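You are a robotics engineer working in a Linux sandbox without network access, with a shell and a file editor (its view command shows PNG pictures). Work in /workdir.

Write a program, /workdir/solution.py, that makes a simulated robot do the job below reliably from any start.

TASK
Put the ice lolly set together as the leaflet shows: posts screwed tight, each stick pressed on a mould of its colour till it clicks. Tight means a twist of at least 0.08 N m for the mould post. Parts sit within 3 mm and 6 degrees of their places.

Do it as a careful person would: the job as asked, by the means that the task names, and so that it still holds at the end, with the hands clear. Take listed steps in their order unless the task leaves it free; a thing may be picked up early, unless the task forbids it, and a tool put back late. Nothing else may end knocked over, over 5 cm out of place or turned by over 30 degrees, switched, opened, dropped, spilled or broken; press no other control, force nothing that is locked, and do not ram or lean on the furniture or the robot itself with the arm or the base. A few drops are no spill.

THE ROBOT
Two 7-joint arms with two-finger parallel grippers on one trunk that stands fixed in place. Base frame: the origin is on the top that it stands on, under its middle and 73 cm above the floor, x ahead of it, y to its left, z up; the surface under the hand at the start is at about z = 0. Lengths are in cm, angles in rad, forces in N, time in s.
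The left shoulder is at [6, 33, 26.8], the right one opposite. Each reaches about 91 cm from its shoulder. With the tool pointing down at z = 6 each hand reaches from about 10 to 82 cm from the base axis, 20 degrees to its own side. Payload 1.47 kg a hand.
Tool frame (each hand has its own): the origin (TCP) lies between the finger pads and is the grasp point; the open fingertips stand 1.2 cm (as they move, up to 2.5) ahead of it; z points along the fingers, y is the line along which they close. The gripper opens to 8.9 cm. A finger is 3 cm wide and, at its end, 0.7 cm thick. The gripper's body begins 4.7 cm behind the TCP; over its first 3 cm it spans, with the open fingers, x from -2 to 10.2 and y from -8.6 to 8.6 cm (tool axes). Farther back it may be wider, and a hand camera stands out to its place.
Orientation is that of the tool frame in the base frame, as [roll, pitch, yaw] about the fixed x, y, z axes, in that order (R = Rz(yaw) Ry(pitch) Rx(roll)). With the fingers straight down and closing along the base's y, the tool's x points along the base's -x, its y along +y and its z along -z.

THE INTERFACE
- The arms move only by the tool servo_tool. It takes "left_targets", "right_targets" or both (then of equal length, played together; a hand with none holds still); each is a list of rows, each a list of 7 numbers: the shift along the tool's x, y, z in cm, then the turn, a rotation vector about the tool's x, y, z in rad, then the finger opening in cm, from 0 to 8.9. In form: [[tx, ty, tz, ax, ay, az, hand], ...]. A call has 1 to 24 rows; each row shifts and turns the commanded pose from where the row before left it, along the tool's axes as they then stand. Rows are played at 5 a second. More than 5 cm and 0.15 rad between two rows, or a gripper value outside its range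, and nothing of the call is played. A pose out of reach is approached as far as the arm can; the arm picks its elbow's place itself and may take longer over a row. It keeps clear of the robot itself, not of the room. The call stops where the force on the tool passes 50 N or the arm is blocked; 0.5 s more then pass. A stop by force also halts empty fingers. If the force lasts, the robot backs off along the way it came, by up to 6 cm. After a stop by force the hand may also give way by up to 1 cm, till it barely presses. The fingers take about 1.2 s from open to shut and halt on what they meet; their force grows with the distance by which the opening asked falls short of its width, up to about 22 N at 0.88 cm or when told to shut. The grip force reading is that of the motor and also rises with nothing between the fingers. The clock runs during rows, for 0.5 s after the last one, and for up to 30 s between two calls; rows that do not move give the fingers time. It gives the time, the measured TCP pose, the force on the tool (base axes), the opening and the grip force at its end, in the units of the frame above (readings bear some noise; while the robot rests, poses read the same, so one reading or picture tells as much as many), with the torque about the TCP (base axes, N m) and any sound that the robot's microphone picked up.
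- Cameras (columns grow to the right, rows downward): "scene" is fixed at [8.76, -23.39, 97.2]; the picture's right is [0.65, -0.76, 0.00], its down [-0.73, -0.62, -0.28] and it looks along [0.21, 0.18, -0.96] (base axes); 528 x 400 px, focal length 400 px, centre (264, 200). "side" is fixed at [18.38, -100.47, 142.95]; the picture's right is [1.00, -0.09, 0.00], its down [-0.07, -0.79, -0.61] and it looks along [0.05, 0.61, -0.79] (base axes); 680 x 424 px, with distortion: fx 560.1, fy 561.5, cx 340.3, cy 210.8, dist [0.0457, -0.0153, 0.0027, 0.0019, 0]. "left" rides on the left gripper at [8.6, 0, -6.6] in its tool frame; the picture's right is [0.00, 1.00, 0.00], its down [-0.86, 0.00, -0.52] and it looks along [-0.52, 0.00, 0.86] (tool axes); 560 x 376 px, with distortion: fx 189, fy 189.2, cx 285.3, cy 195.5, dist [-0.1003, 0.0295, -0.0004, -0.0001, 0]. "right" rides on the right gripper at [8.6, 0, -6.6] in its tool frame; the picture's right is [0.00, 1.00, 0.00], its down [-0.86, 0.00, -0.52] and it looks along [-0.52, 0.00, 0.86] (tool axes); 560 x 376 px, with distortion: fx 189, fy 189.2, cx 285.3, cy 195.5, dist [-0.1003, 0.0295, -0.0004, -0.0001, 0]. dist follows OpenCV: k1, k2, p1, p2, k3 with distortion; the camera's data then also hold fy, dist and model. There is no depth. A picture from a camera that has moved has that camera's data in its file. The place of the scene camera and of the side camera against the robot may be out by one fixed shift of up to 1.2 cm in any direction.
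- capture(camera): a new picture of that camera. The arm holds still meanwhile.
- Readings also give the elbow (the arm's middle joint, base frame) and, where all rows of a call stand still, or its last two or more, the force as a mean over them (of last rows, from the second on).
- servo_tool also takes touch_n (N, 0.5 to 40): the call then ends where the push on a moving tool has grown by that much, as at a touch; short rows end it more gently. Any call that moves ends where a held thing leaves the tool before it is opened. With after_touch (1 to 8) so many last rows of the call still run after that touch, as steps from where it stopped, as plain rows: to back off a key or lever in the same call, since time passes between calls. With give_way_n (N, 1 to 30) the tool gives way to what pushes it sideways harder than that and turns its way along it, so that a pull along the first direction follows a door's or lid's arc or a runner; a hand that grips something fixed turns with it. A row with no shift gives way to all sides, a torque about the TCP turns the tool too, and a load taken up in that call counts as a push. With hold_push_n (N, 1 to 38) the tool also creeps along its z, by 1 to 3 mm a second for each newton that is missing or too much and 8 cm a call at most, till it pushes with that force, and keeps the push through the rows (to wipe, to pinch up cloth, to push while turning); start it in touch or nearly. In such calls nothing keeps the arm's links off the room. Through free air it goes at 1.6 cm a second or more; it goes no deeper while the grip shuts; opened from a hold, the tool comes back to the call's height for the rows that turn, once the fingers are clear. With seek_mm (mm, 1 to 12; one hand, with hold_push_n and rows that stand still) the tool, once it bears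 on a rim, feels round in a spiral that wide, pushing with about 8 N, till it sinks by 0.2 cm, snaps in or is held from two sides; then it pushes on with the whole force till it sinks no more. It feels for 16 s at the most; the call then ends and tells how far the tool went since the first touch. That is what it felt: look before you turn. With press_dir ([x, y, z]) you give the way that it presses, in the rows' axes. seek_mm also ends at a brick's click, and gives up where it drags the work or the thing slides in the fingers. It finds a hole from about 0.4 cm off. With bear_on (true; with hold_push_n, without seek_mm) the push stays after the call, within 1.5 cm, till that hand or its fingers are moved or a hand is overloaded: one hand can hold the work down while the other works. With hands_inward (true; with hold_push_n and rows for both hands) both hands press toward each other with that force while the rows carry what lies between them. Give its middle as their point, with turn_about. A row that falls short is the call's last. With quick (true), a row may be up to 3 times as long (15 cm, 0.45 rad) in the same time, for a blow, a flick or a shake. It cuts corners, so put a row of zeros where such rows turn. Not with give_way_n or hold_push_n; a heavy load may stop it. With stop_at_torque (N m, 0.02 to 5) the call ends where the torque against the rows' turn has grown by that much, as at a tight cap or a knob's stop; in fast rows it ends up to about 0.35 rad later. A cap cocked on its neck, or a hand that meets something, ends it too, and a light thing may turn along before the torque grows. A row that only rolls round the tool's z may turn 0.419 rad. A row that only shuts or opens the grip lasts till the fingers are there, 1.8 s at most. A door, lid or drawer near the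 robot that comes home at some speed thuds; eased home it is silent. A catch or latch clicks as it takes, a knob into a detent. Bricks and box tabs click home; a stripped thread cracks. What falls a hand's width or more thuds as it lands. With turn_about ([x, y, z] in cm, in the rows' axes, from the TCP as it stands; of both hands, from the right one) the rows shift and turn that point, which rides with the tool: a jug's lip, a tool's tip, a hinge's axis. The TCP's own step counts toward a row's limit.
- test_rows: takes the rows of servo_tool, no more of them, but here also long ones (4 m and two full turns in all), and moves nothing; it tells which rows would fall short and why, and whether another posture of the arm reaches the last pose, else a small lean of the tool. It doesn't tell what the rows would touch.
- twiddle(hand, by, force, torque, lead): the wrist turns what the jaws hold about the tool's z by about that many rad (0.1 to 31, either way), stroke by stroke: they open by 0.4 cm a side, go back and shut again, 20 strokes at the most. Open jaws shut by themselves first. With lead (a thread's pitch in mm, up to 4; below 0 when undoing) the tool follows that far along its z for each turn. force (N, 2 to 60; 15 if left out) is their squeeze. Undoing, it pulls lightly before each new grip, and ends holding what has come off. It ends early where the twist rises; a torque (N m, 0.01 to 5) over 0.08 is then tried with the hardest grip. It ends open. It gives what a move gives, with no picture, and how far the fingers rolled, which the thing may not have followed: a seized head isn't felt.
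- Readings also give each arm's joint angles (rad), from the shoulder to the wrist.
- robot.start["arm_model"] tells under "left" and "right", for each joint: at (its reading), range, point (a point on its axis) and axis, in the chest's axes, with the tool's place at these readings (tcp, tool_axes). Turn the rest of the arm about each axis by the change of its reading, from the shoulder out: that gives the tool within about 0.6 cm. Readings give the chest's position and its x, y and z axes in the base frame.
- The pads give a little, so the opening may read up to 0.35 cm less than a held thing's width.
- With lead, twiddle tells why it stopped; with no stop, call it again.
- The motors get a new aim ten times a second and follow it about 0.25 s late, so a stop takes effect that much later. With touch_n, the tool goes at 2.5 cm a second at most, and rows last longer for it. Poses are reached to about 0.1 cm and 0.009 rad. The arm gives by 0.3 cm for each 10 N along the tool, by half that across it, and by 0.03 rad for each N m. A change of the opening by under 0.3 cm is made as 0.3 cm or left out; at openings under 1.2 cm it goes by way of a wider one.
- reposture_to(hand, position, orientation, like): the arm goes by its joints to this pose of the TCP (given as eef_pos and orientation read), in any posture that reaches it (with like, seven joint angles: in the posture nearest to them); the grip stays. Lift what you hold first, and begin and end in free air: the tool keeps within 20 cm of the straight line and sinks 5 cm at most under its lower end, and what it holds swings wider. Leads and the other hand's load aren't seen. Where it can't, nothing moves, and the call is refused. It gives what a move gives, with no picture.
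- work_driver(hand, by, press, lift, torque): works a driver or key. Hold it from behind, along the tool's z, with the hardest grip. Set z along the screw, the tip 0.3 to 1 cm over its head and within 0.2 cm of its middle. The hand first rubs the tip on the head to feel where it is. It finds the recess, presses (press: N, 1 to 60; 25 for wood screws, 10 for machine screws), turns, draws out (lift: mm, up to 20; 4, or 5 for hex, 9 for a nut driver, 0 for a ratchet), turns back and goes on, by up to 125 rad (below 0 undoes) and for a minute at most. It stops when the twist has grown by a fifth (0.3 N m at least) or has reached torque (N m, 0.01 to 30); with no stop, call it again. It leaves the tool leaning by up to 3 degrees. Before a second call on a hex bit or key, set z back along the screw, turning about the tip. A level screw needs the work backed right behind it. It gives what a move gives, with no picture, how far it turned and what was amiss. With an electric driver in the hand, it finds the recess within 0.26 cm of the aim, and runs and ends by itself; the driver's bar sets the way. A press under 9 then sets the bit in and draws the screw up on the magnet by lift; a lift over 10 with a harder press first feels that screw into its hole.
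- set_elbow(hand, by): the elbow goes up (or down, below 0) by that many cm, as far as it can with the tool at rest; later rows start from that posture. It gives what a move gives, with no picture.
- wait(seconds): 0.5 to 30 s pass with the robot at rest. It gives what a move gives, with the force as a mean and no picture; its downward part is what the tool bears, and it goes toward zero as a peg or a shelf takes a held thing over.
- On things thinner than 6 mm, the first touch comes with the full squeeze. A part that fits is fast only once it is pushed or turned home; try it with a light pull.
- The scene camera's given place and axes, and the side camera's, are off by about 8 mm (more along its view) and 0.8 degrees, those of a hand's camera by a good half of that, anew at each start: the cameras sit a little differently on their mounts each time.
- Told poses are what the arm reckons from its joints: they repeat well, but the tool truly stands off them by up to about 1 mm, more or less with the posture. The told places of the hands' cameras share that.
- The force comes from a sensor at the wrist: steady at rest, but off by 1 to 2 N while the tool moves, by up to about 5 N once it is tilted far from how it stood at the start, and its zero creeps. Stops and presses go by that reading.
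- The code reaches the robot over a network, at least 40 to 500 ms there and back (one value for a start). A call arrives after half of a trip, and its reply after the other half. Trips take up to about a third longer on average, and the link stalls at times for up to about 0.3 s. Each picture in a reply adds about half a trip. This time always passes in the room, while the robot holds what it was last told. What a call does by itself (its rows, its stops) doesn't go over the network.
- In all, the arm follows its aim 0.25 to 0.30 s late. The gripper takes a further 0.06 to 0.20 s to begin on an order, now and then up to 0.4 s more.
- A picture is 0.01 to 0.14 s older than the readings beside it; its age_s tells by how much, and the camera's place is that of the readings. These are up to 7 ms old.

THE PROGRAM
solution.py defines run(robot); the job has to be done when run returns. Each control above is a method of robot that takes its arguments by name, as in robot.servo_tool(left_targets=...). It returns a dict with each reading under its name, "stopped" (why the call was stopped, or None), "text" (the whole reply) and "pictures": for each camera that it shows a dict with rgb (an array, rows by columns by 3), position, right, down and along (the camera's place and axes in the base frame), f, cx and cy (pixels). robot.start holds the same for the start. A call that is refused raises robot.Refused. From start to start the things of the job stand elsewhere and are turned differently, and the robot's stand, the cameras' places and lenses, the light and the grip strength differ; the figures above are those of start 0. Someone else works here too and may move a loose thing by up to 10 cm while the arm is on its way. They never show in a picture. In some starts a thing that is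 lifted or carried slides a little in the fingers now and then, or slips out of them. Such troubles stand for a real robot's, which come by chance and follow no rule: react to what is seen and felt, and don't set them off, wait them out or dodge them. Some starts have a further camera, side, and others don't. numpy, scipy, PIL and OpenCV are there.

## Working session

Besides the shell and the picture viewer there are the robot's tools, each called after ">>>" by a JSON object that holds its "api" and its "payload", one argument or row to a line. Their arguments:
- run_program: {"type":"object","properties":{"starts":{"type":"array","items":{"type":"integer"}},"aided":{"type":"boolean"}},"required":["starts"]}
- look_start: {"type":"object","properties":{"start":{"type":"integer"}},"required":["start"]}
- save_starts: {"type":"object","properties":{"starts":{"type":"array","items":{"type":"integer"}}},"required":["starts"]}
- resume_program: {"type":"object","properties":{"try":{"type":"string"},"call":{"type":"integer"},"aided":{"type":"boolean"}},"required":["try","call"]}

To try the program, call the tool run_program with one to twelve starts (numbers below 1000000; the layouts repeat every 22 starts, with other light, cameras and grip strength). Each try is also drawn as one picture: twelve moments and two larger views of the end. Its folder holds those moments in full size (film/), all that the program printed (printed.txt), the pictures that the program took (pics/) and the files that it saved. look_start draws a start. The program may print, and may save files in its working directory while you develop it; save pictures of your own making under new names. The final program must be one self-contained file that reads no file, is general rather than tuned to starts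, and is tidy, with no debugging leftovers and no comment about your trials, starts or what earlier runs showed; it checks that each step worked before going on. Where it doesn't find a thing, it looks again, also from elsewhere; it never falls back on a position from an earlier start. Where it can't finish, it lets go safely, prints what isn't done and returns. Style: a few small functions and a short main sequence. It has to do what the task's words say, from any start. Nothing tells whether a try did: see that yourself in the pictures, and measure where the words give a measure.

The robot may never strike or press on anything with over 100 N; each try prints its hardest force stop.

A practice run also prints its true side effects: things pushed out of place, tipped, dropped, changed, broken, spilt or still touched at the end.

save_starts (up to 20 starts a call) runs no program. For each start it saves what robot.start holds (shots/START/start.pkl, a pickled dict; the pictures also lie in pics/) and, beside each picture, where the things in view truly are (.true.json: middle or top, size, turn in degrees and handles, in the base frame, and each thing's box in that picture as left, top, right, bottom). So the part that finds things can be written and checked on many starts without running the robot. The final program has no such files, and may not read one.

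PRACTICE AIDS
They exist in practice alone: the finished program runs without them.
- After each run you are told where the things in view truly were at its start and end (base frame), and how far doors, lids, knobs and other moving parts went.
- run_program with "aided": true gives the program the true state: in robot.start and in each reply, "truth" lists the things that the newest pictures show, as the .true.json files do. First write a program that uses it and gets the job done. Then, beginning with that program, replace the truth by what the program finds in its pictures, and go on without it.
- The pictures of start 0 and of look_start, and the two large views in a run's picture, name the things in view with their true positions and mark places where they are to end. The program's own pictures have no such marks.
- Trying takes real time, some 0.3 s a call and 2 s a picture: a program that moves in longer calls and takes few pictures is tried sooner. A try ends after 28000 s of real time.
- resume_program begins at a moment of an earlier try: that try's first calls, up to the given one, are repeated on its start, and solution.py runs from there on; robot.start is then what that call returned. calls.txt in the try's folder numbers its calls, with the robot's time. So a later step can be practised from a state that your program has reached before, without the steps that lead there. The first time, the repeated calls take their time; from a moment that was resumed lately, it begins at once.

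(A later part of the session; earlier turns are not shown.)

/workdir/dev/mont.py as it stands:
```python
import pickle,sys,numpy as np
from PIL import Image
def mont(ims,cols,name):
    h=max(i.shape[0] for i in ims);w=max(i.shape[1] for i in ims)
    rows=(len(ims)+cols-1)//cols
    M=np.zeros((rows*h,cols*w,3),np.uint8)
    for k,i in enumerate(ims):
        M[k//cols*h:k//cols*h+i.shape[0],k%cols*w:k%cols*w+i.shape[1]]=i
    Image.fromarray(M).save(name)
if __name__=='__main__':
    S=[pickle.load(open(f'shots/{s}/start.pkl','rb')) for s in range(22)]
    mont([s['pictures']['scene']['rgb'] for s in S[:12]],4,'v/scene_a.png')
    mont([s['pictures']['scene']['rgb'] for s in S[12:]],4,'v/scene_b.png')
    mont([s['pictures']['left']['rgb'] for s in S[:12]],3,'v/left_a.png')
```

View /workdir/v/scene_a.png

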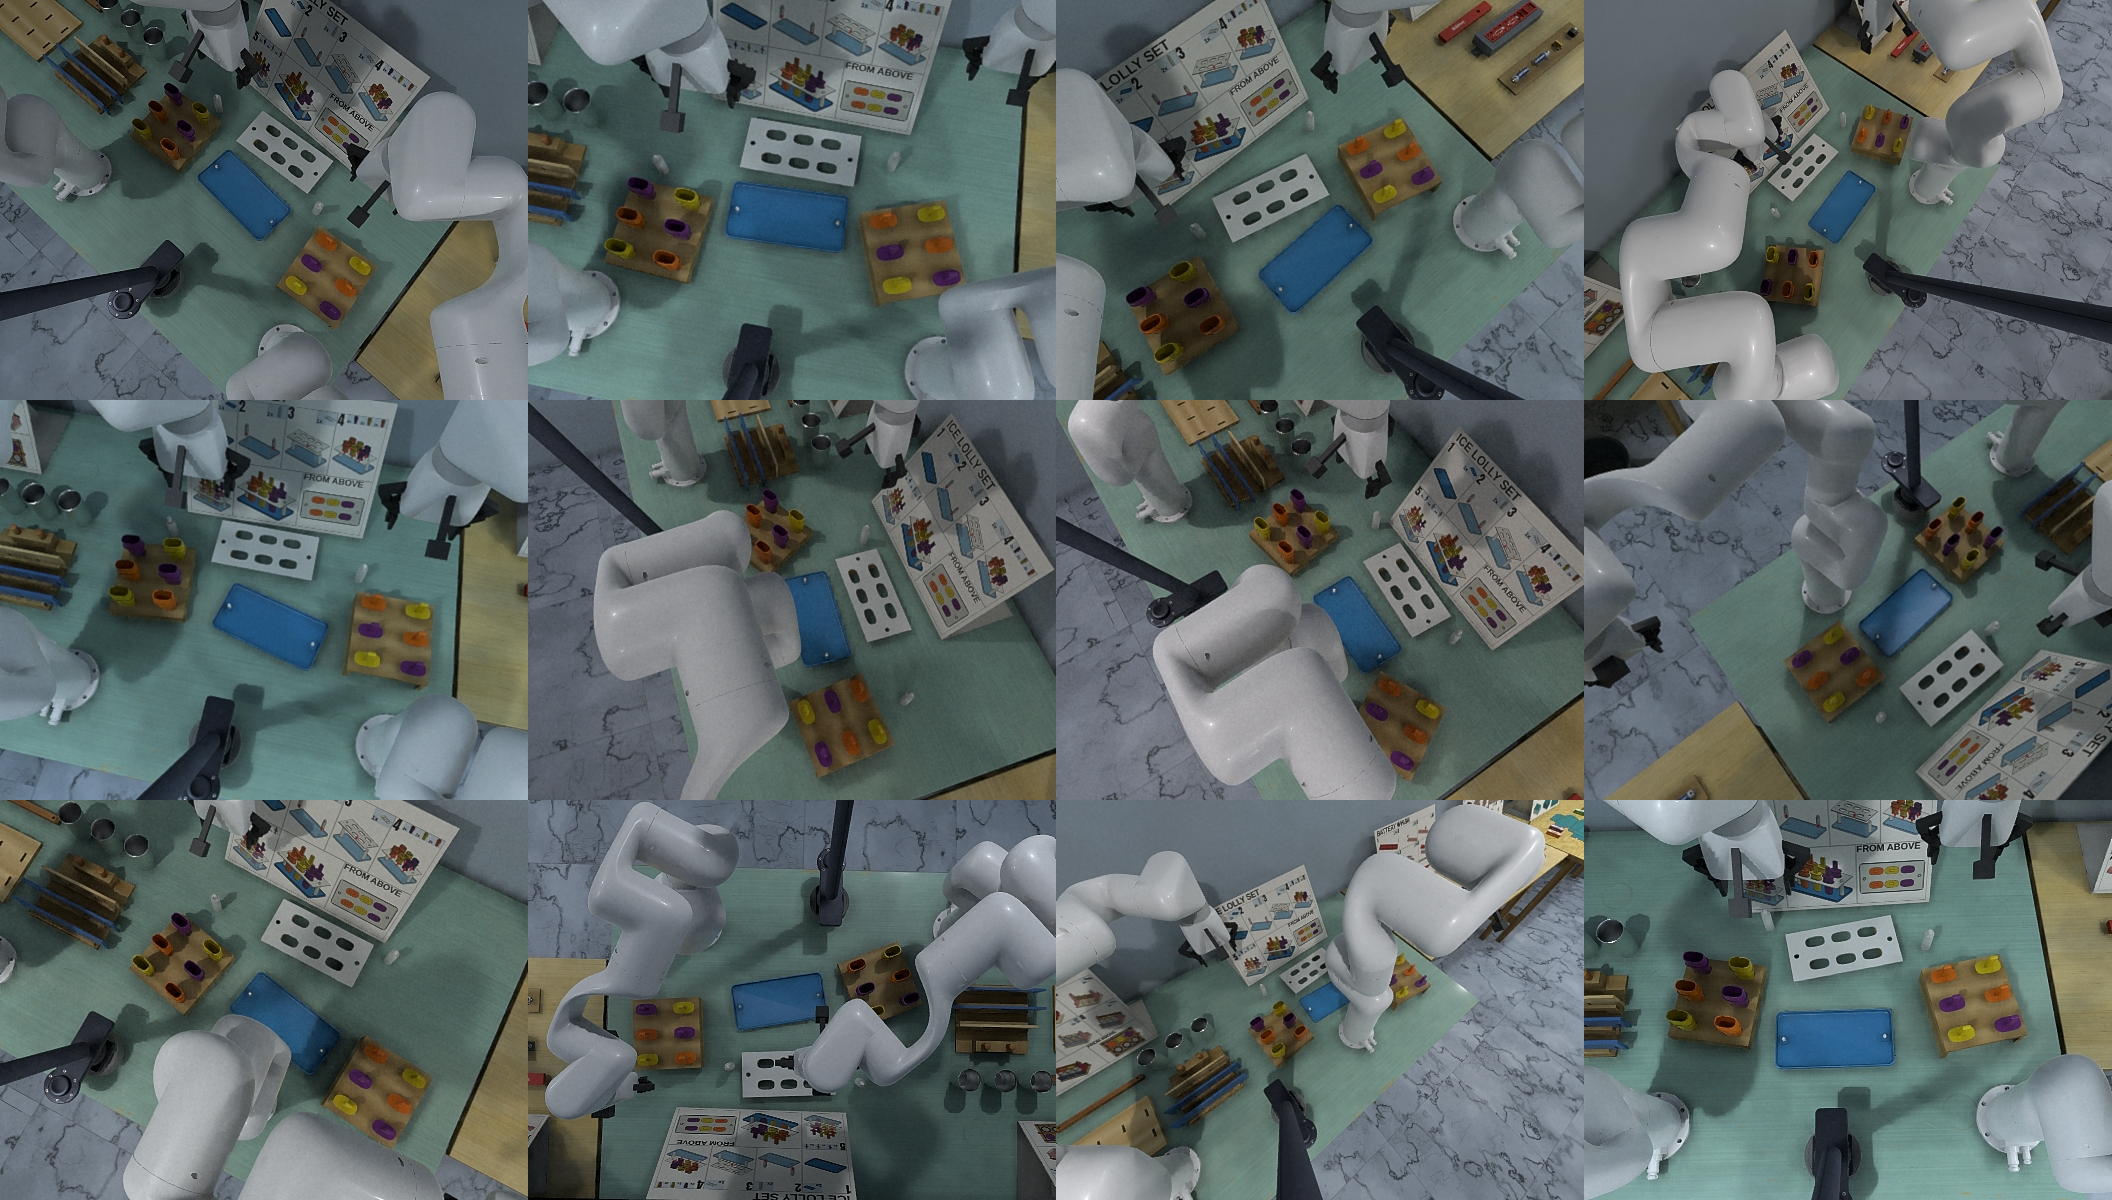

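View /workdir/v/a.png

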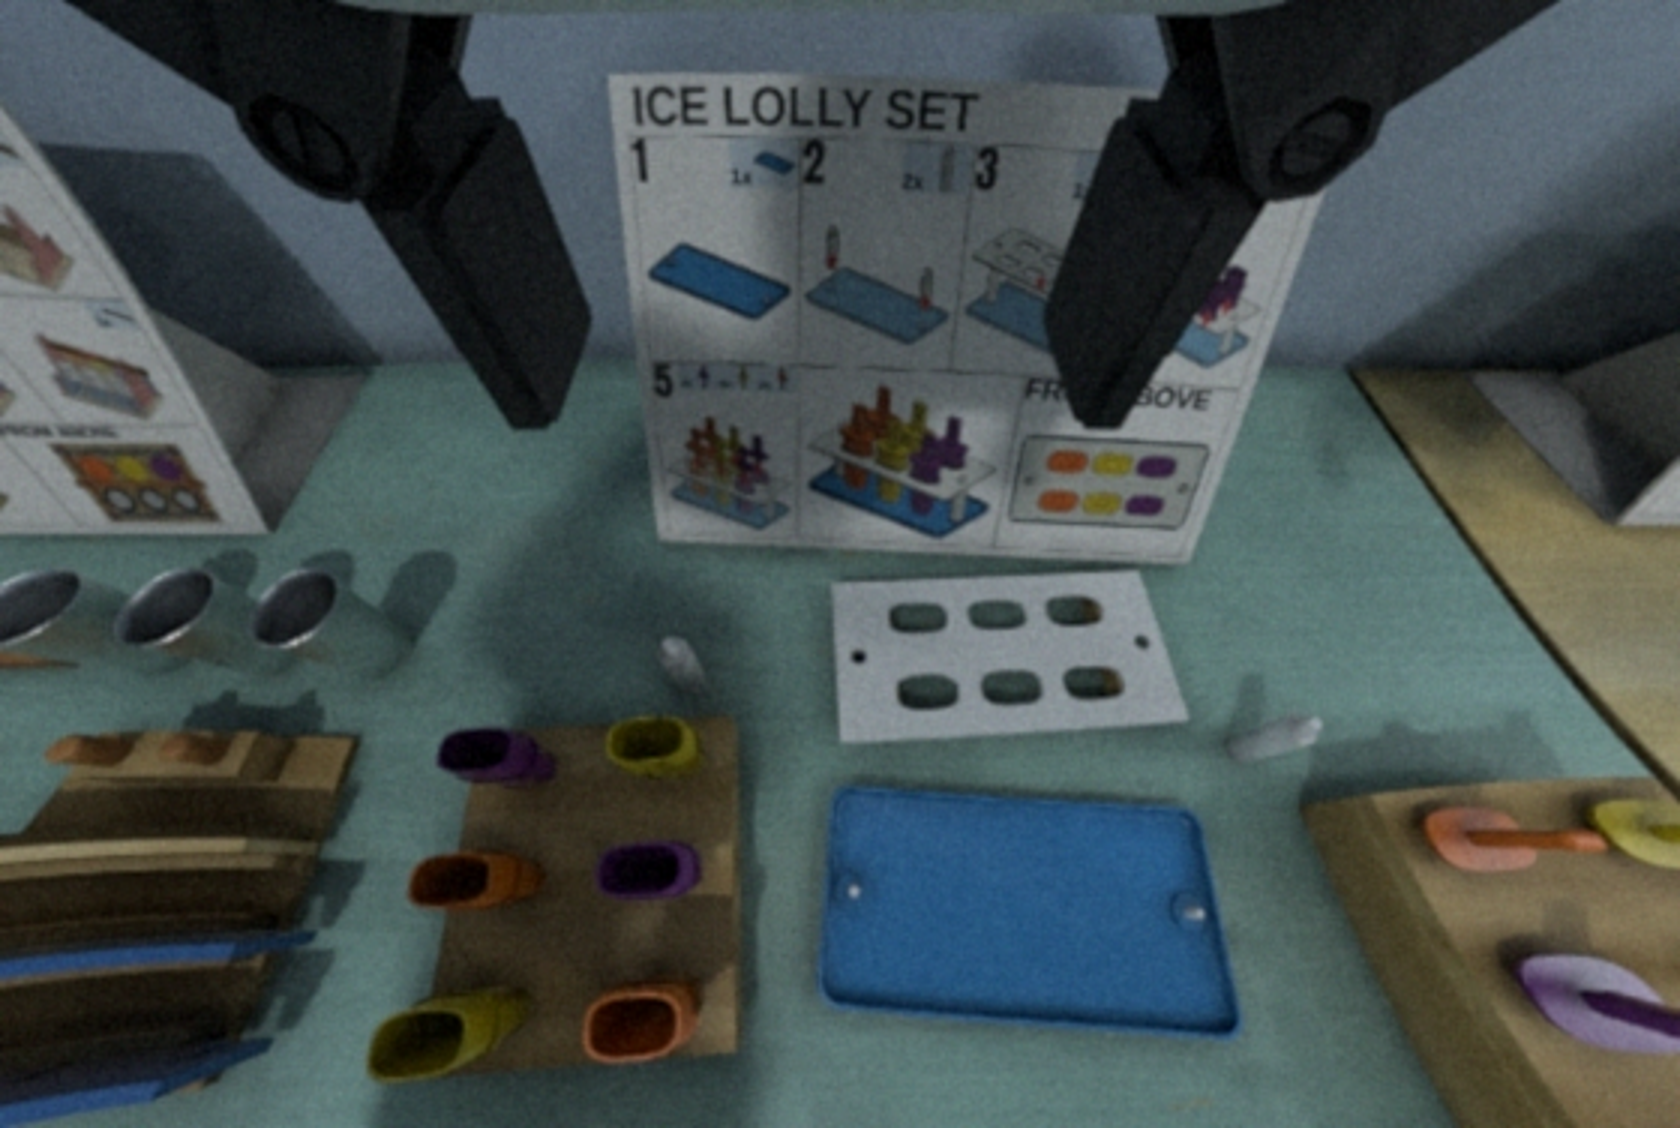

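View /workdir/v/scene_b.png

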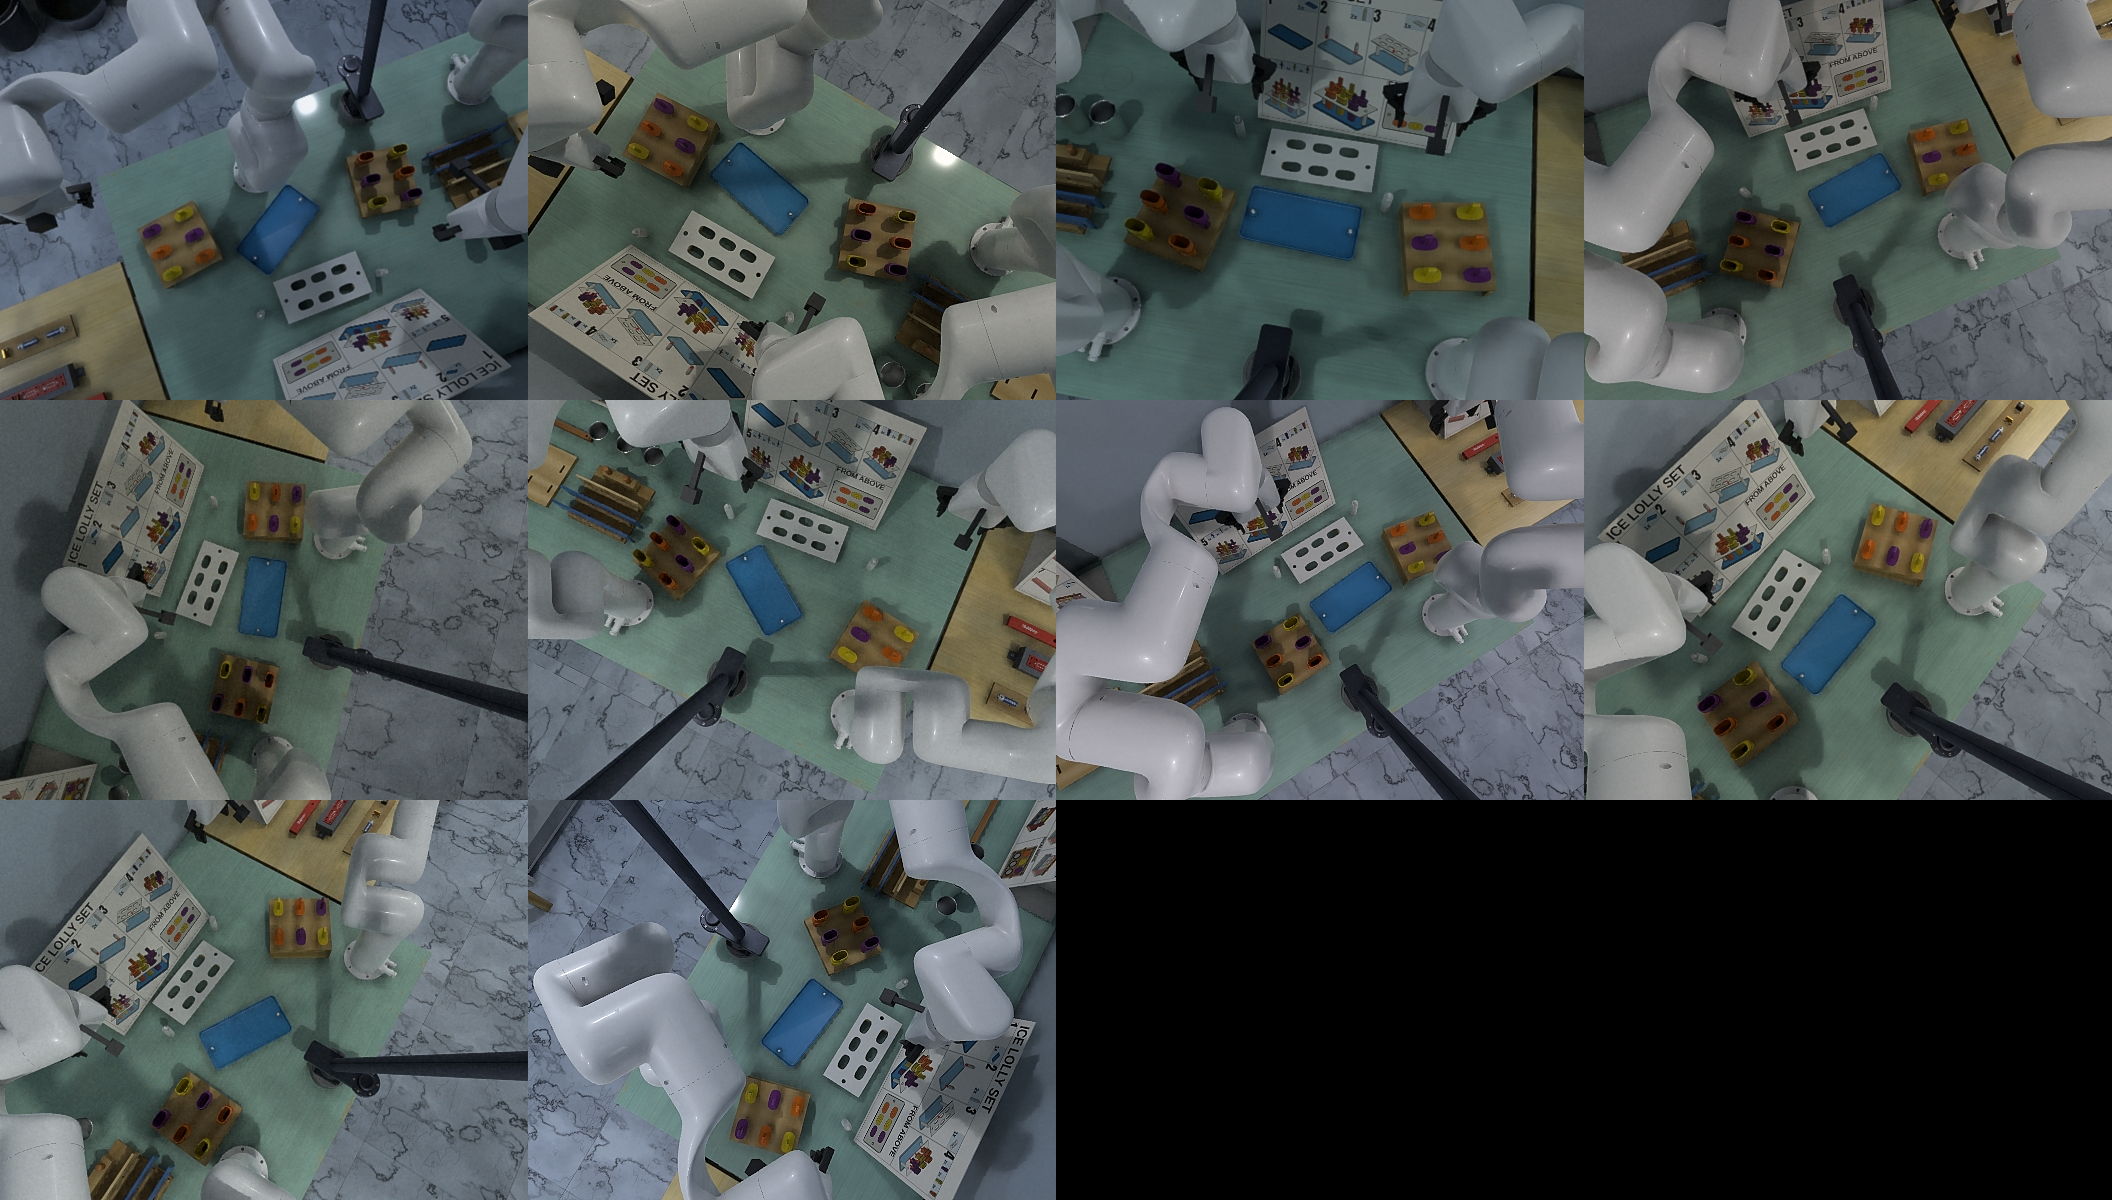

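View /workdir/v/left_a.png

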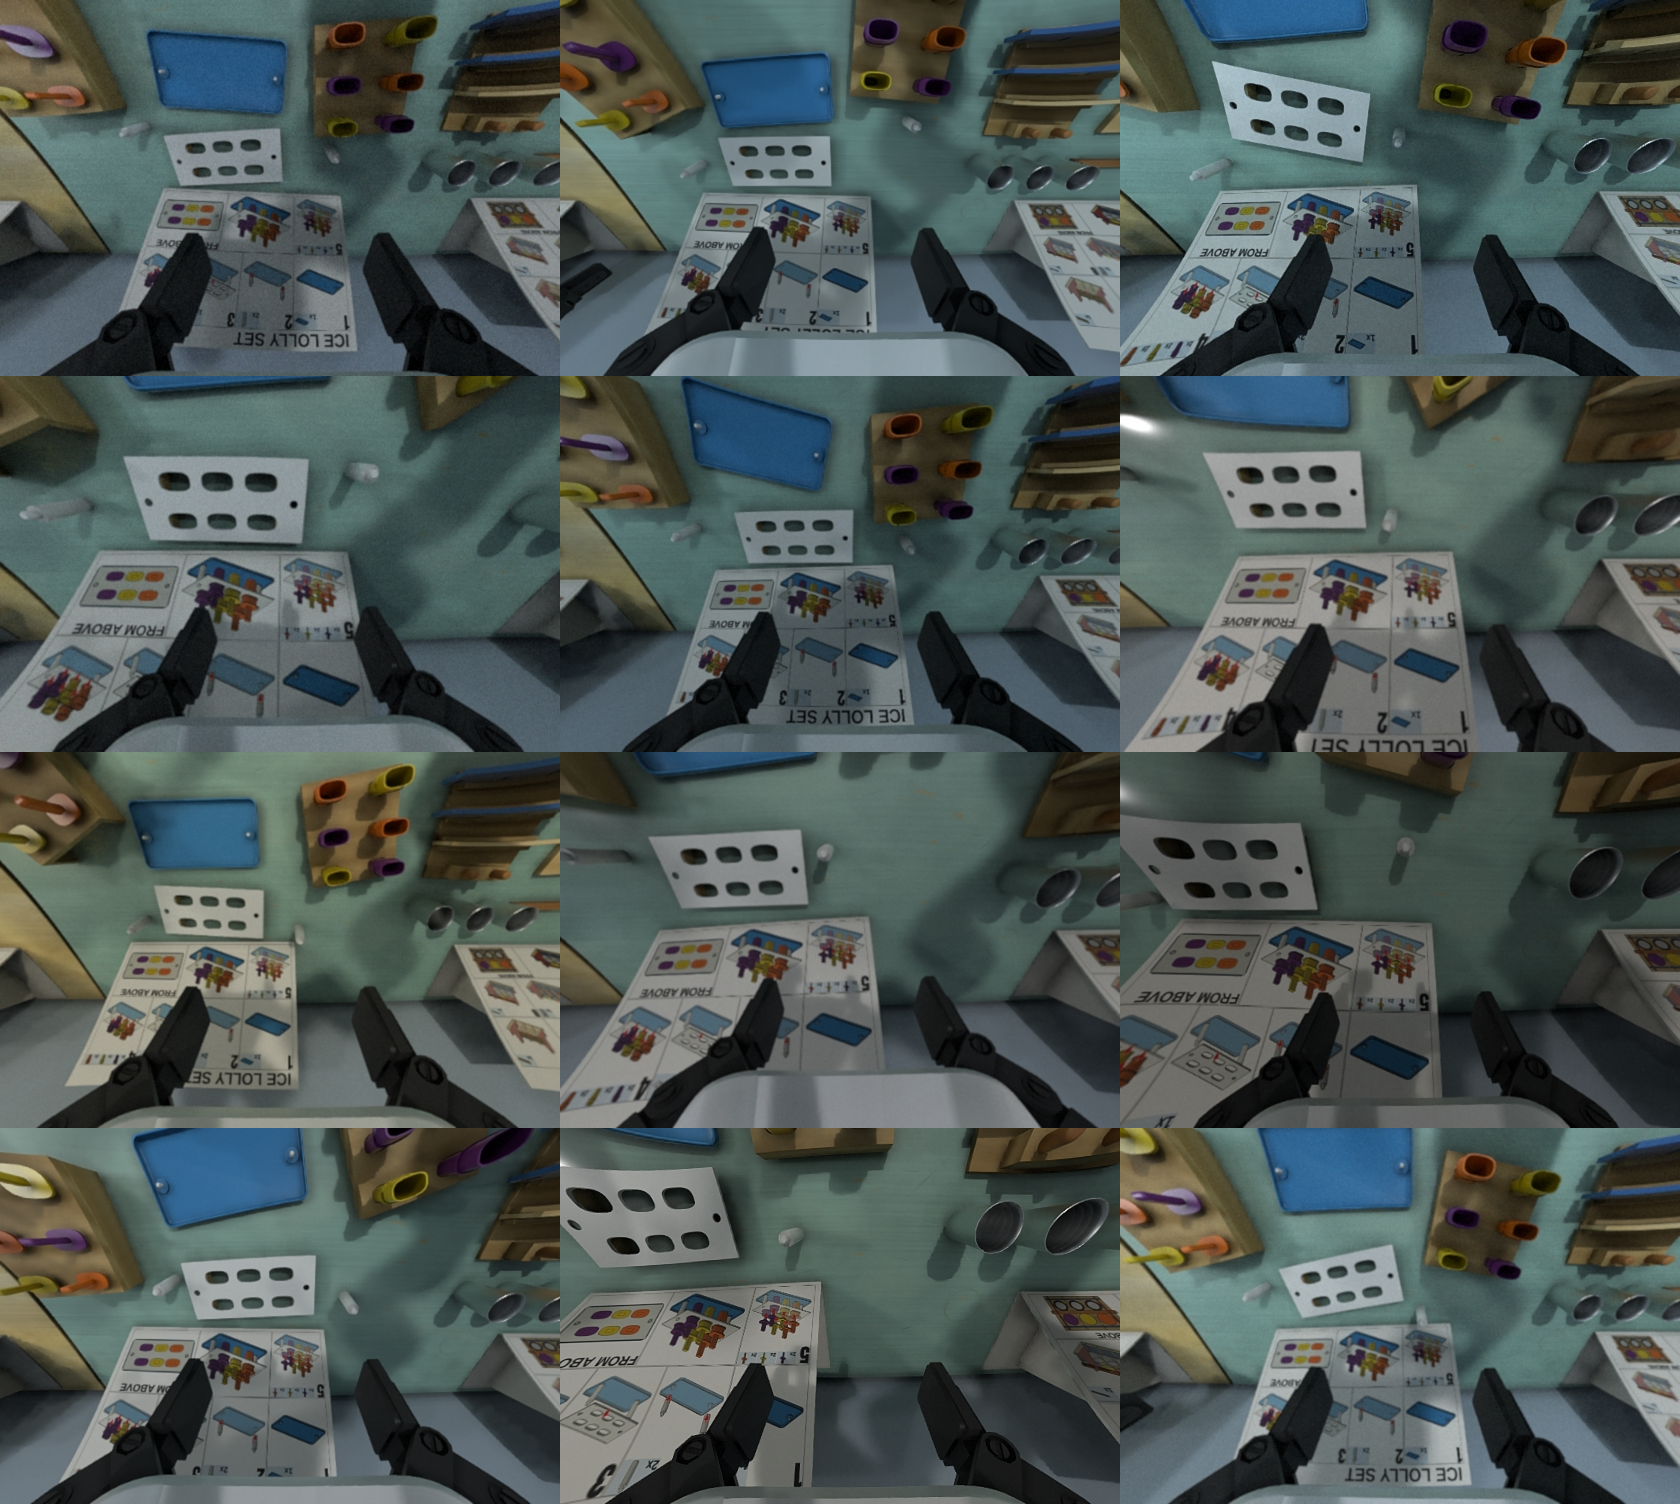

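```bash
cd /workdir; cat > dev/lib0.py <<'E'
import numpy as np, cv2, pickle, json, time
from scipy.spatial.transform import Rotation as Rot
def down(yaw=0.0, tilt=0.0):
    """fingers down; yaw about base z; tilt about tool y"""
    return Rot.from_euler('z',yaw).as_matrix()@np.diag([-1.,1,-1])@Rot.from_euler('y',tilt).as_matrix()
class Arm:
    def __init__(s,robot,side):
        s.robot=robot;s.side=side;s.take(robot.start);s.grip=min(8.9,s.width)
    def take(s,r):
        s.r=r;s.p=np.array(r[s.side+'_eef_pos'],float);s.R=Rot.from_euler('xyz',r[s.side+'_orientation']).as_matrix()
        s.width=r[s.side+'_grip_width'];s.f=np.array(r[s.side+'_wrist_force']);s.m=np.array(r[s.side+'_moment'])
        return r
    def rows(s,rows,**k):
        return s.take(s.robot.servo_tool(**{s.side+'_targets':[[float(x) for x in r] for r in rows]},**k))
    def move(s,p=None,R=None,grip=None,step=4.0,turn=0.14,**k):
        p=s.p if p is None else np.array(p,float);R=s.R if R is None else R
        if grip is not None:s.grip=grip
        rv=Rot.from_matrix(s.R.T@R).as_rotvec();d=p-s.p
        n=max(1,int(np.ceil(max(np.linalg.norm(d)/step,np.linalg.norm(rv)/turn))))
        rows=[];Rc=s.R.copy()
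        for i in range(n):
            rows.append([*(Rc.T@d/n),*(rv/n),s.grip]);Rc=Rc@Rot.from_rotvec(rv/n).as_matrix()
        for i in range(0,n,24):
            r=s.rows(rows[i:i+24],**k)
            if r['stopped']:break
        print(s.side,'move',np.round(p,2),'->',s.p,'ang err',np.round(Rot.from_matrix(s.R.T@R).as_rotvec(),3),'w',s.width,'f',s.f,'m',s.m,'t',r['t'],r['stopped'])
        return r
def things(r,name):
    return [t for t in r['truth'] if t['name']==name]
N=[0]
def snap(robot,cam,tag):
    r=robot.capture(camera=cam)
    pickle.dump(dict(r),open(f'{N[0]:02d}_{tag}.pkl','wb'));N[0]+=1
    return r
E
cat > dev/e1.py <<'E'
def run(robot):
    print(type(robot.start), list(robot.start.keys()))
    print(robot.start['truth'])
    L=Arm(robot,'left');R=Arm(robot,'right')
    T=robot.start
    r=R.move([30,-35,30],down())
    print(r['text']); print(list(r.keys()), list(r['pictures']))
    def look(A,target,dist,yaw,tilt,tag):
        Rm=down(yaw,tilt)
        along=Rm@np.array([-0.52,0,0.86]); 
        # aim the target at the upper part of the picture
        ray=Rm@np.array([-0.15,0,0.99])
        cam=np.array(target)-ray*dist
        p=cam-Rm@np.array([8.6,0,-6.6])
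        if p[2]<A.p[2]:
            A.move([p[0],p[1],A.p[2]],Rm);A.move(p,Rm)
        else:
            A.move([A.p[0],A.p[1],p[2]]);A.move(p,Rm)
        r=snap(robot,A.side,tag)
        return r
    r=look(L,[27.8,-0.9,1],22,0,0,'base')
    print(r['text'])
    look(L,[28.6,9,1],11,0,0,'stud')
    L.move([L.p[0],L.p[1],16])
    look(L,[42.8,-1.5,2],16,0,0,'deck')
    L.move([L.p[0],L.p[1],20])
    L.move([36,8,20],down(1.4))
    L.move([41,14,8],down(1.57))
    snap(robot,'left','post')
    L.move([41,14,20])
    L.move([35,20,20],down(0))
    L.move([38,20,13],down(0))
    snap(robot,'left','moulds')
    L.move([29.6,19.2,13],down(0))
    snap(robot,'left','moulds2')
    L.move([29.6,19.2,20],down(0))
    L.move([29.6,10,20],down(1.57))
    L.move([29.6,10,8],down(1.57))
    snap(robot,'left','moulds3')
    L.move([29.6,10,25],down(1.57))
    L.move([30,30,30],down(0))
    R.move([30,-25,16],down())
    snap(robot,'right','sticks')
    R.move([22,-25,16],down())
    snap(robot,'right','sticks2')
    R.move([26,-14,20],down(-1.57))
    R.move([26,-14,8],down(-1.57))
    snap(robot,'right','sticks3')
    R.move([26,-14,20],down(-1.57))
    R.move([30,-1,20],down(0))
    R.move([30,-1,6],down(0))
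    snap(robot,'right','deckside')
    R.move([30,-1,28],down(0))
    R.move([48,-1,28],down(0,-0.3))
    snap(robot,'right','leaflet')
    snap(robot,'scene','scene')
E
cat dev/lib0.py dev/e1.py > solution.py
```

```text
(no output)
```

>>> {"api": "run_program", "payload": {
  "starts": [0],
  "aided": true
}}

```text
start 0: the program ran to its end; ended at 62 s after 42 calls; force stops 0; side effects: none; picture: runs/003_start0/film.png
truly, at the start (base frame, cm): mould base middle [27.8, -0.9, 1.0], turned -95.0 degrees; mould deck middle [42.8, -1.5, 2.2], turned -88.0 degrees; lolly mould middle [23.6, 18.7, 4.8], turned -85.0 degrees; lolly mould middle [28.8, 28.2, 4.8], turned -85.0 degrees; lolly mould middle [22.8, 27.7, 4.8], turned -85.0 degrees; lolly mould middle [35.5, 19.7, 4.8], turned -85.0 degrees; lolly mould middle [34.8, 28.7, 4.8], turned -85.0 degrees; lolly mould middle [29.6, 19.2, 4.8], turned -85.0 degrees; mould post middle [41.3, 19.8, 3.7], turned 81.0 degrees; mould post middle [36.2, -17.5, 3.7], turned 120.0 degrees; lolly stick middle [30.4, -24.1, 5.9], turned -86.0 degrees; lolly stick middle [25.1, -33.6, 5.9], turned -86.0 degrees; lolly stick middle [31.0, -33.1, 5.9], turned -86.0 degrees; lolly stick middle [18.4, -25.0, 5.9], turned -86.0 degrees; lolly stick middle [19.1, -34.0, 5.9], turned -86.0 degrees; lolly stick middle [24.4, -24.6, 5.9], turned -86.0 degrees
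truly, at the end (base frame, cm): mould base middle [27.8, -0.9, 1.0], turned -95.0 degrees; mould deck middle [42.8, -1.5, 2.2], turned -88.0 degrees; lolly mould middle [23.6, 18.7, 4.8], turned -85.0 degrees; lolly mould middle [28.8, 28.2, 4.8], turned -85.0 degrees; lolly mould middle [22.8, 27.7, 4.8], turned -85.0 degrees; lolly mould middle [35.5, 19.7, 4.8], turned -85.0 degrees; lolly mould middle [34.8, 28.7, 4.8], turned -85.0 degrees; lolly mould middle [29.6, 19.2, 4.8], turned -85.0 degrees; mould post middle [41.3, 19.8, 3.7], turned 81.0 degrees; mould post middle [36.2, -17.5, 3.7], turned 120.0 degrees; lolly stick middle [30.4, -24.1, 5.9], turned -86.0 degrees; lolly stick middle [25.1, -33.6, 5.9], turned -86.0 degrees; lolly stick middle [31.0, -33.1, 5.9], turned -86.0 degrees; lolly stick middle [18.4, -25.0, 5.9], turned -86.0 degrees; lolly stick middle [19.1, -34.0, 5.9], turned -86.0 degrees; lolly stick middle [24.4, -24.6, 5.9], turned -86.0 degrees
 -> [40.92 13.9  20.02] ang err [-0.004 -0.002 -0.002] w 8.88 f [-0.2  0.3  0.1] m [-0.04 -0.03  0.  ] t 21.8 None
left move [35. 20. 20.] -> [35.01 20.04 20.02] ang err [-0.002  0.004 -0.002] w 8.88 f [-0.2  0.   0.1] m [ 0.   -0.04  0.01] t 25.1 None
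left move [38. 20. 13.] -> [38.06 20.01 13.04] ang err [-0.002 -0.009  0.002] w 8.88 f [ 0.2 -0.3 -0.3] m [ 0.06  0.01 -0.01] t 26.3 None
left move [29.6 19.2 13. ] -> [29.52 19.25 12.83] ang err [0.004 0.003 0.002] w 8.88 f [-0.2  0.   0.1] m [ 0.01 -0.03 -0.01] t 28.2 None
left move [29.6 19.2 20. ] -> [29.66 19.15 20.03] ang err [ 0.004  0.002 -0.   ] w 8.88 f [-0.4 -0.3 -0.2] m [ 0.05 -0.06  0.  ] t 29.9 None
left move [29.6 10.  20. ] -> [29.63  9.95 20.07] ang err [ 0.002  0.002 -0.002] w 8.88 f [-0.4 -0.1 -0.1] m [ 0.03 -0.06  0.02] t 33.1 None
left move [29.6 10.   8. ] -> [29.53  9.95  8.01] ang err [-0.002 -0.002 -0.006] w 8.88 f [-0.1 -0.5  0.1] m [ 0.07 -0.04  0.02] t 34.7 None
left move [29.6 10.  25. ] -> [29.59 10.12 25.06] ang err [-0.004 -0.005  0.003] w 8.88 f [-0.4  0.2  0. ] m [-0.03 -0.06  0.01] t 37.0 None
left move [30. 30. 30.] -> [30.   30.05 29.96] ang err [-0.004  0.002  0.001] w 8.88 f [-0.4 -0.1  0.2] m [ 0.02 -0.06  0.01] t 40.2 None
right move [ 30. -25.  16.] -> [ 29.91 -25.03  15.96] ang err [-0.004 -0.002 -0.001] w 8.88 f [ 0.1 -0.3  0.1] m [0.04 0.01 0.01] t 42.1 None
right move [ 22. -25.  16.] -> [ 22.07 -24.98  15.99] ang err [-0.002  0.002 -0.001] w 8.88 f [ 0.3 -0.1  0.1] m [ 0.02  0.04 -0.01] t 43.9 None
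right move [ 26. -14.  20.] -> [ 26.04 -14.    20.06] ang err [-0.     0.     0.002] w 8.88 f [ 0.  -0.1  0. ] m [ 0.02 -0.01 -0.01] t 47.5 None
right move [ 26. -14.   8.] -> [ 25.89 -14.     7.96] ang err [-0.002 -0.    -0.003] w 8.88 f [-0.3 -0.3  0. ] m [ 0.04 -0.05 -0.01] t 49.3 None
right move [ 26. -14.  20.] -> [ 26.02 -14.04  20.01] ang err [-0.003 -0.002  0.004] w 8.88 f [ 0.3  0.2 -0.1] m [-0.03  0.05  0.01] t 51.4 None
right move [30. -1. 20.] -> [30.05 -0.96 20.06] ang err [-0.006  0.001  0.002] w 8.88 f [ 0.3 -0.1  0. ] m [ 0.02  0.04 -0.01] t 54.6 None
right move [30. -1.  6.] -> [30.05 -0.98  5.99] ang err [ 0.004  0.    -0.002] w 8.88 f [ 0.1 -0.1  0.2] m [0.   0.02 0.01] t 56.2 None
right move [30. -1. 28.] -> [29.92 -1.06 28.01] ang err [0.004 0.002 0.   ] w 8.88 f [ 0.1  0.2 -0.1] m [-0.04  0.01  0.  ] t 58.7 None
right move [48. -1. 28.] -> [47.95 -0.94 27.98] ang err [-0.001 -0.005  0.   ] w 8.88 f [ 0.1 -0.3  0.1] m [0.03 0.01 0.  ] t 61.3 None
```

```bash
cd /workdir; ls runs/003_start0 runs/003_start0/pics | head -70; cut -c1-400 runs/003_start0/printed.txt | head -60; head -5 runs/003_start0/calls.txt | cut -c1-300
```

```text
runs/003_start0:
00_base.pkl
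01_stud.pkl
02_deck.pkl
03_post.pkl
04_moulds.pkl
05_moulds2.pkl
06_moulds3.pkl
07_sticks.pkl
08_sticks2.pkl
09_sticks3.pkl
10_deckside.pkl
11_leaflet.pkl
12_scene.pkl
calls.txt
film
film.png
pics
printed.txt
solution.py

runs/003_start0/pics:
000_left.json
000_left.png
000_right.json
000_right.png
000_scene.json
000_scene.png
000_side.json
000_side.png
004_left.json
004_left.png
008_left.json
008_left.png
013_left.json
013_left.png
018_left.json
018_left.png
023_left.json
023_left.png
025_left.json
025_left.png
030_left.json
030_left.png
035_right.json
035_right.png
037_right.json
037_right.png
041_right.json
041_right.png
046_right.json
046_right.png
050_right.json
050_right.png
051_scene.json
051_scene.png
<class 'dict'> ['stopped', 'text', 't', 'left_eef_pos', 'left_orientation', 'left_wrist_force', 'left_moment', 'left_grip_width', 'left_finger_force', 'left_joint angles', 'left_elbow', 'right_eef_pos', 'right_orientation', 'right_wrist_force', 'right_moment', 'right_grip_width', 'right_finger_force', 'right_joint angles', 'right_elbow', 'chest position', 'chest axes', 'truth', 'pictures', 'arm_mo
[{'name': 'mould base', 'centre': [27.8, -0.9, 1.0], 'size': [23.2, 11.6, 1.9], 'yaw': -95.0, 'tilt': 0, 'foot_top_z': [0.0, 1.9]}, {'name': 'mould deck', 'centre': [42.8, -1.5, 2.2], 'size': [22.8, 11.0, 0.4], 'yaw': -88.0, 'tilt': 0, 'foot_top_z': [2.0, 2.4]}, {'name': 'lolly mould', 'centre': [23.6, 18.7, 4.8], 'size': [4.8, 2.7, 8.4], 'yaw': -85.0, 'tilt': 0, 'foot_top_z': [0.6, 9.0]}, {'name'
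right move [ 30. -35.  30.] -> [ 29.95 -35.02  29.98] ang err [0.002 0.004 0.001] w 8.88 f [-0.1  0.1  0. ] m [-0.02 -0.01  0.  ] t 1.5 None
t: 1.5
left_eef_pos: [37.65, 10.83, 32.52]
left_orientation: [3.142, 0.0, -3.14]
left_wrist_force: [-0.1, 0.0, -0.1]
left_moment: [0.0, -0.02, -0.01]
left_grip_width: 8.88
left_finger_force: 0.0
left_joint angles: [0.777, -0.318, -0.14, 2.082, -0.044, 1.375, -2.489]
left_elbow: [3.5, 36.5, 56.31]
right_eef_pos: [29.95, -35.02, 29.98]
right_orientation: [3.14, 0.004, -3.141]
right_wrist_force: [-0.1, 0.1, 0.0]
right_moment: [-0.02, -0.01, 0.0]
right_grip_width: 8.88
right_finger_force: 0.0
right_joint angles: [0.997, -1.152, -0.597, 2.463, -0.548, 1.726, -2.512]
right_elbow: [-5.11, -55.59, 42.69]
right joints allow a turn about the tool's z of: [6.283, -1.571]
chest position: [-0.01, 0.01, 26.8]
chest axes: [[1.0, -0.0001, 0.0], [0.0001, 1.0, 0.0], [0.0, 0.0, 1.0]]
['stopped', 'text', 't', 'left_eef_pos', 'left_orientation', 'left_wrist_force', 'left_moment', 'left_grip_width', 'left_finger_force', 'left_joint angles', 'left_elbow', 'right_eef_pos', 'right_orientation', 'right_wrist_force', 'right_moment', 'right_grip_width', 'right_finger_force', 'right_joint angles', 'right_elbow', "right joints allow a turn about the tool's z of", 'chest position', 'chest
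left move [33.1  -0.9  32.53] -> [33.1  -0.91 32.49] ang err [ 0.002 -0.     0.002] w 8.88 f [-0.1 -0.2 -0.1] m [ 0.04 -0.02  0.  ] t 3.1 None
left move [33.1  -0.9  16.18] -> [33.13 -0.91 16.16] ang err [ 0.002 -0.002  0.002] w 8.88 f [-0.2  0.1 -0.1] m [-0.01 -0.03  0.02] t 5.0 None
taken
left move [35.55  9.   16.16] -> [35.55  9.   16.17] ang err [-0.006  0.001  0.001] w 8.88 f [0. 0. 0.] m [ 0.   -0.01  0.01] t 6.8 None
left move [35.55  9.    5.29] -> [35.64  9.05  5.31] ang err [-0.002 -0.    -0.   ] w 8.88 f [ 0.3  0.1 -0.4] m [-0.02  0.04  0.01] t 8.3 None
left move [35.64  9.05 16.  ] -> [35.53  8.95 16.06] ang err [ 0.001  0.001 -0.   ] w 8.88 f [0.  0.  0.2] m [ 0.02 -0.01  0.  ] t 10.1 None
left move [49.   -1.5  16.06] -> [49.04 -1.51 16.02] ang err [ 0.004 -0.004 -0.001] w 8.88 f [-0.4 -0.1  0. ] m [ 0.01 -0.07  0.  ] t 11.9 None
left move [49.   -1.5  11.24] -> [48.99 -1.55 11.25] ang err [-0.002 -0.    -0.002] w 8.88 f [-0.2 -0.1  0.2] m [ 0.02 -0.04  0.01] t 13.2 None
left move [48.99 -1.55 20.  ] -> [48.88 -1.52 20.02] ang err [ 0.     0.002 -0.   ] w 8.88 f [ 0.  -0.3 -0.2] m [ 0.06 -0.02  0.  ] t 15.0 None
left move [36.  8. 20.] -> [35.99  7.98 19.89] ang err [-0.008  0.002 -0.005] w 8.88 f [-0.4  0.5 -0.1] m [-0.05 -0.05  0.01] t 18.1 None
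left move [41. 14.  8.] -> [41.01 14.14  7.99] ang err [0.006 0.002 0.007] w 8.88 f [-0.4  0.1  0.1] m [ 0.   -0.06  0.01] t 19.8 None
left move [41. 14. 20.] -> [40.92 13.9  20.02] ang err [-0.004 -0.002 -0.002] w 8.88 f [-0.2  0.3  0.1] m [-0.04 -0.03  0.  ] t 21.8 None
left move [35. 20. 20.] -> [35.01 20.04 20.02] ang err [-0.002  0.004 -0.002] w 8.88 f [-0.2  0.   0.1] m [ 0.   -0.04  0.01] t 25.1 None
left move [38. 20. 13.] -> [38.06 20.01 13.04] ang err [-0.002 -0.009  0.002] w 8.88 f [ 0.2 -0.3 -0.3] m [ 0.06  0.01 -0.01] t 26.3 None
left move [29.6 19.2 13. ] -> [29.52 19.25 12.83] ang err [0.004 0.003 0.002] w 8.88 f [-0.2  0.   0.1] m [ 0.01 -0.03 -0.01] t 28.2 None
left move [29.6 19.2 20. ] -> [29.66 19.15 20.03] ang err [ 0.004  0.002 -0.   ] w 8.88 f [-0.4 -0.3 -0.2] m [ 0.05 -0.06  0.  ] t 29.9 None
left move [29.6 10.  20. ] -> [29.63  9.95 20.07] ang err [ 0.002  0.002 -0.002] w 8.88 f [-0.4 -0.1 -0.1] m [ 0.03 -0.06  0.02] t 33.1 None
left move [29.6 10.   8. ] -> [29.53  9.95  8.01] ang err [-0.002 -0.002 -0.006] w 8.88 f [-0.1 -0.5  0.1] m [ 0.07 -0.04  0.02] t 34.7 None
left move [29.6 10.  25. ] -> [29.59 10.12 25.06] ang err [-0.004 -0.005  0.003] w 8.88 f [-0.4  0.2  0. ] m [-0.03 -0.06  0.01] t 37.0 None
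left move [30. 30. 30.] -> [30.   30.05 29.96] ang err [-0.004  0.002  0.001] w 8.88 f [-0.4 -0.1  0.2] m [ 0.02 -0.06  0.01] t 40.2 None
right move [ 30. -25.  16.] -> [ 29.91 -25.03  15.96] ang err [-0.004 -0.002 -0.001] w 8.88 f [ 0.1 -0.3  0.1] m [0.04 0.01 0.01] t 42.1 None
right move [ 22. -25.  16.] -> [ 22.07 -24.98  15.99] ang err [-0.002  0.002 -0.001] w 8.88 f [ 0.3 -0.1  0.1] m [ 0.02  0.04 -0.01] t 43.9 None
right move [ 26. -14.  20.] -> [ 26.04 -14.    20.06] ang err [-0.     0.     0.002] w 8.88 f [ 0.  -0.1  0. ] m [ 0.02 -0.01 -0.01] t 47.5 None
right move [ 26. -14.   8.] -> [ 25.89 -14.     7.96] ang err [-0.002 -0.    -0.003] w 8.88 f [-0.3 -0.3  0. ] m [ 0.04 -0.05 -0.01] t 49.3 None
right move [ 26. -14.  20.] -> [ 26.02 -14.04  20.01] ang err [-0.003 -0.002  0.004] w 8.88 f [ 0.3  0.2 -0.1] m [-0.03  0.05  0.01] t 51.4 None
right move [30. -1. 20.] -> [30.05 -0.96 20.06] ang err [-0.006  0.001  0.002] w 8.88 f [ 0.3 -0.1  0. ] m [ 0.02  0.04 -0.01] t 54.6 None
right move [30. -1.  6.] -> [30.05 -0.98  5.99] ang err [ 0.004  0.    -0.002] w 8.88 f [ 0.1 -0.1  0.2] m [0.   0.02 0.01] t 56.2 None
right move [30. -1. 28.] -> [29.92 -1.06 28.01] ang err [0.004 0.002 0.   ] w 8.88 f [ 0.1  0.2 -0.1] m [-0.04  0.01  0.  ] t 58.7 None
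right move [48. -1. 28.] -> [47.95 -0.94 27.98] ang err [-0.001 -0.005  0.   ] w 8.88 f [ 0.1 -0.3  0.1] m [0.03 0.01 0.  ] t 61.3 None
1 1.5 s servo_tool
2 3.1 s servo_tool
3 5.0 s servo_tool
4 5.2 s capture
5 6.8 s servo_tool
```

```bash
cd /workdir; cat > dev/show.py <<'E'
import sys,numpy as np,cv2
sys.path.insert(0,'/workdir/dev')
from mont import mont
from PIL import Image
# usage: show.py out scale cols files...
out,sc,cols=sys.argv[1],float(sys.argv[2]),int(sys.argv[3])
ims=[]
for f in sys.argv[4:]:
    crop=None
    if ':' in f:
        f,c=f.split(':');crop=[int(x) for x in c.split(',')]
    im=np.array(Image.open(f).convert('RGB'))
    if crop: im=im[crop[1]:crop[3],crop[0]:crop[2]]
    g=0.75
    im=(255*(im/255.)**g).astype(np.uint8)
    im=cv2.resize(im,None,fx=sc,fy=sc,interpolation=cv2.INTER_CUBIC)
    cv2.putText(im,f.split('/')[-1],(3,12),0,0.4,(255,255,0))
    ims.append(im)
mont(ims,cols,out)
E
P=runs/003_start0/pics; python3 dev/show.py v/a.png 1.5 2 $P/004_left.png $P/008_left.png $P/013_left.png $P/018_left.png $P/023_left.png $P/025_left.png;  python3 dev/show.py v/b.png 1.5 2 $P/030_left.png $P/035_right.png $P/037_right.png $P/041_right.png $P/046_right.png $P/050_right.png
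```

```text
(no output)
```

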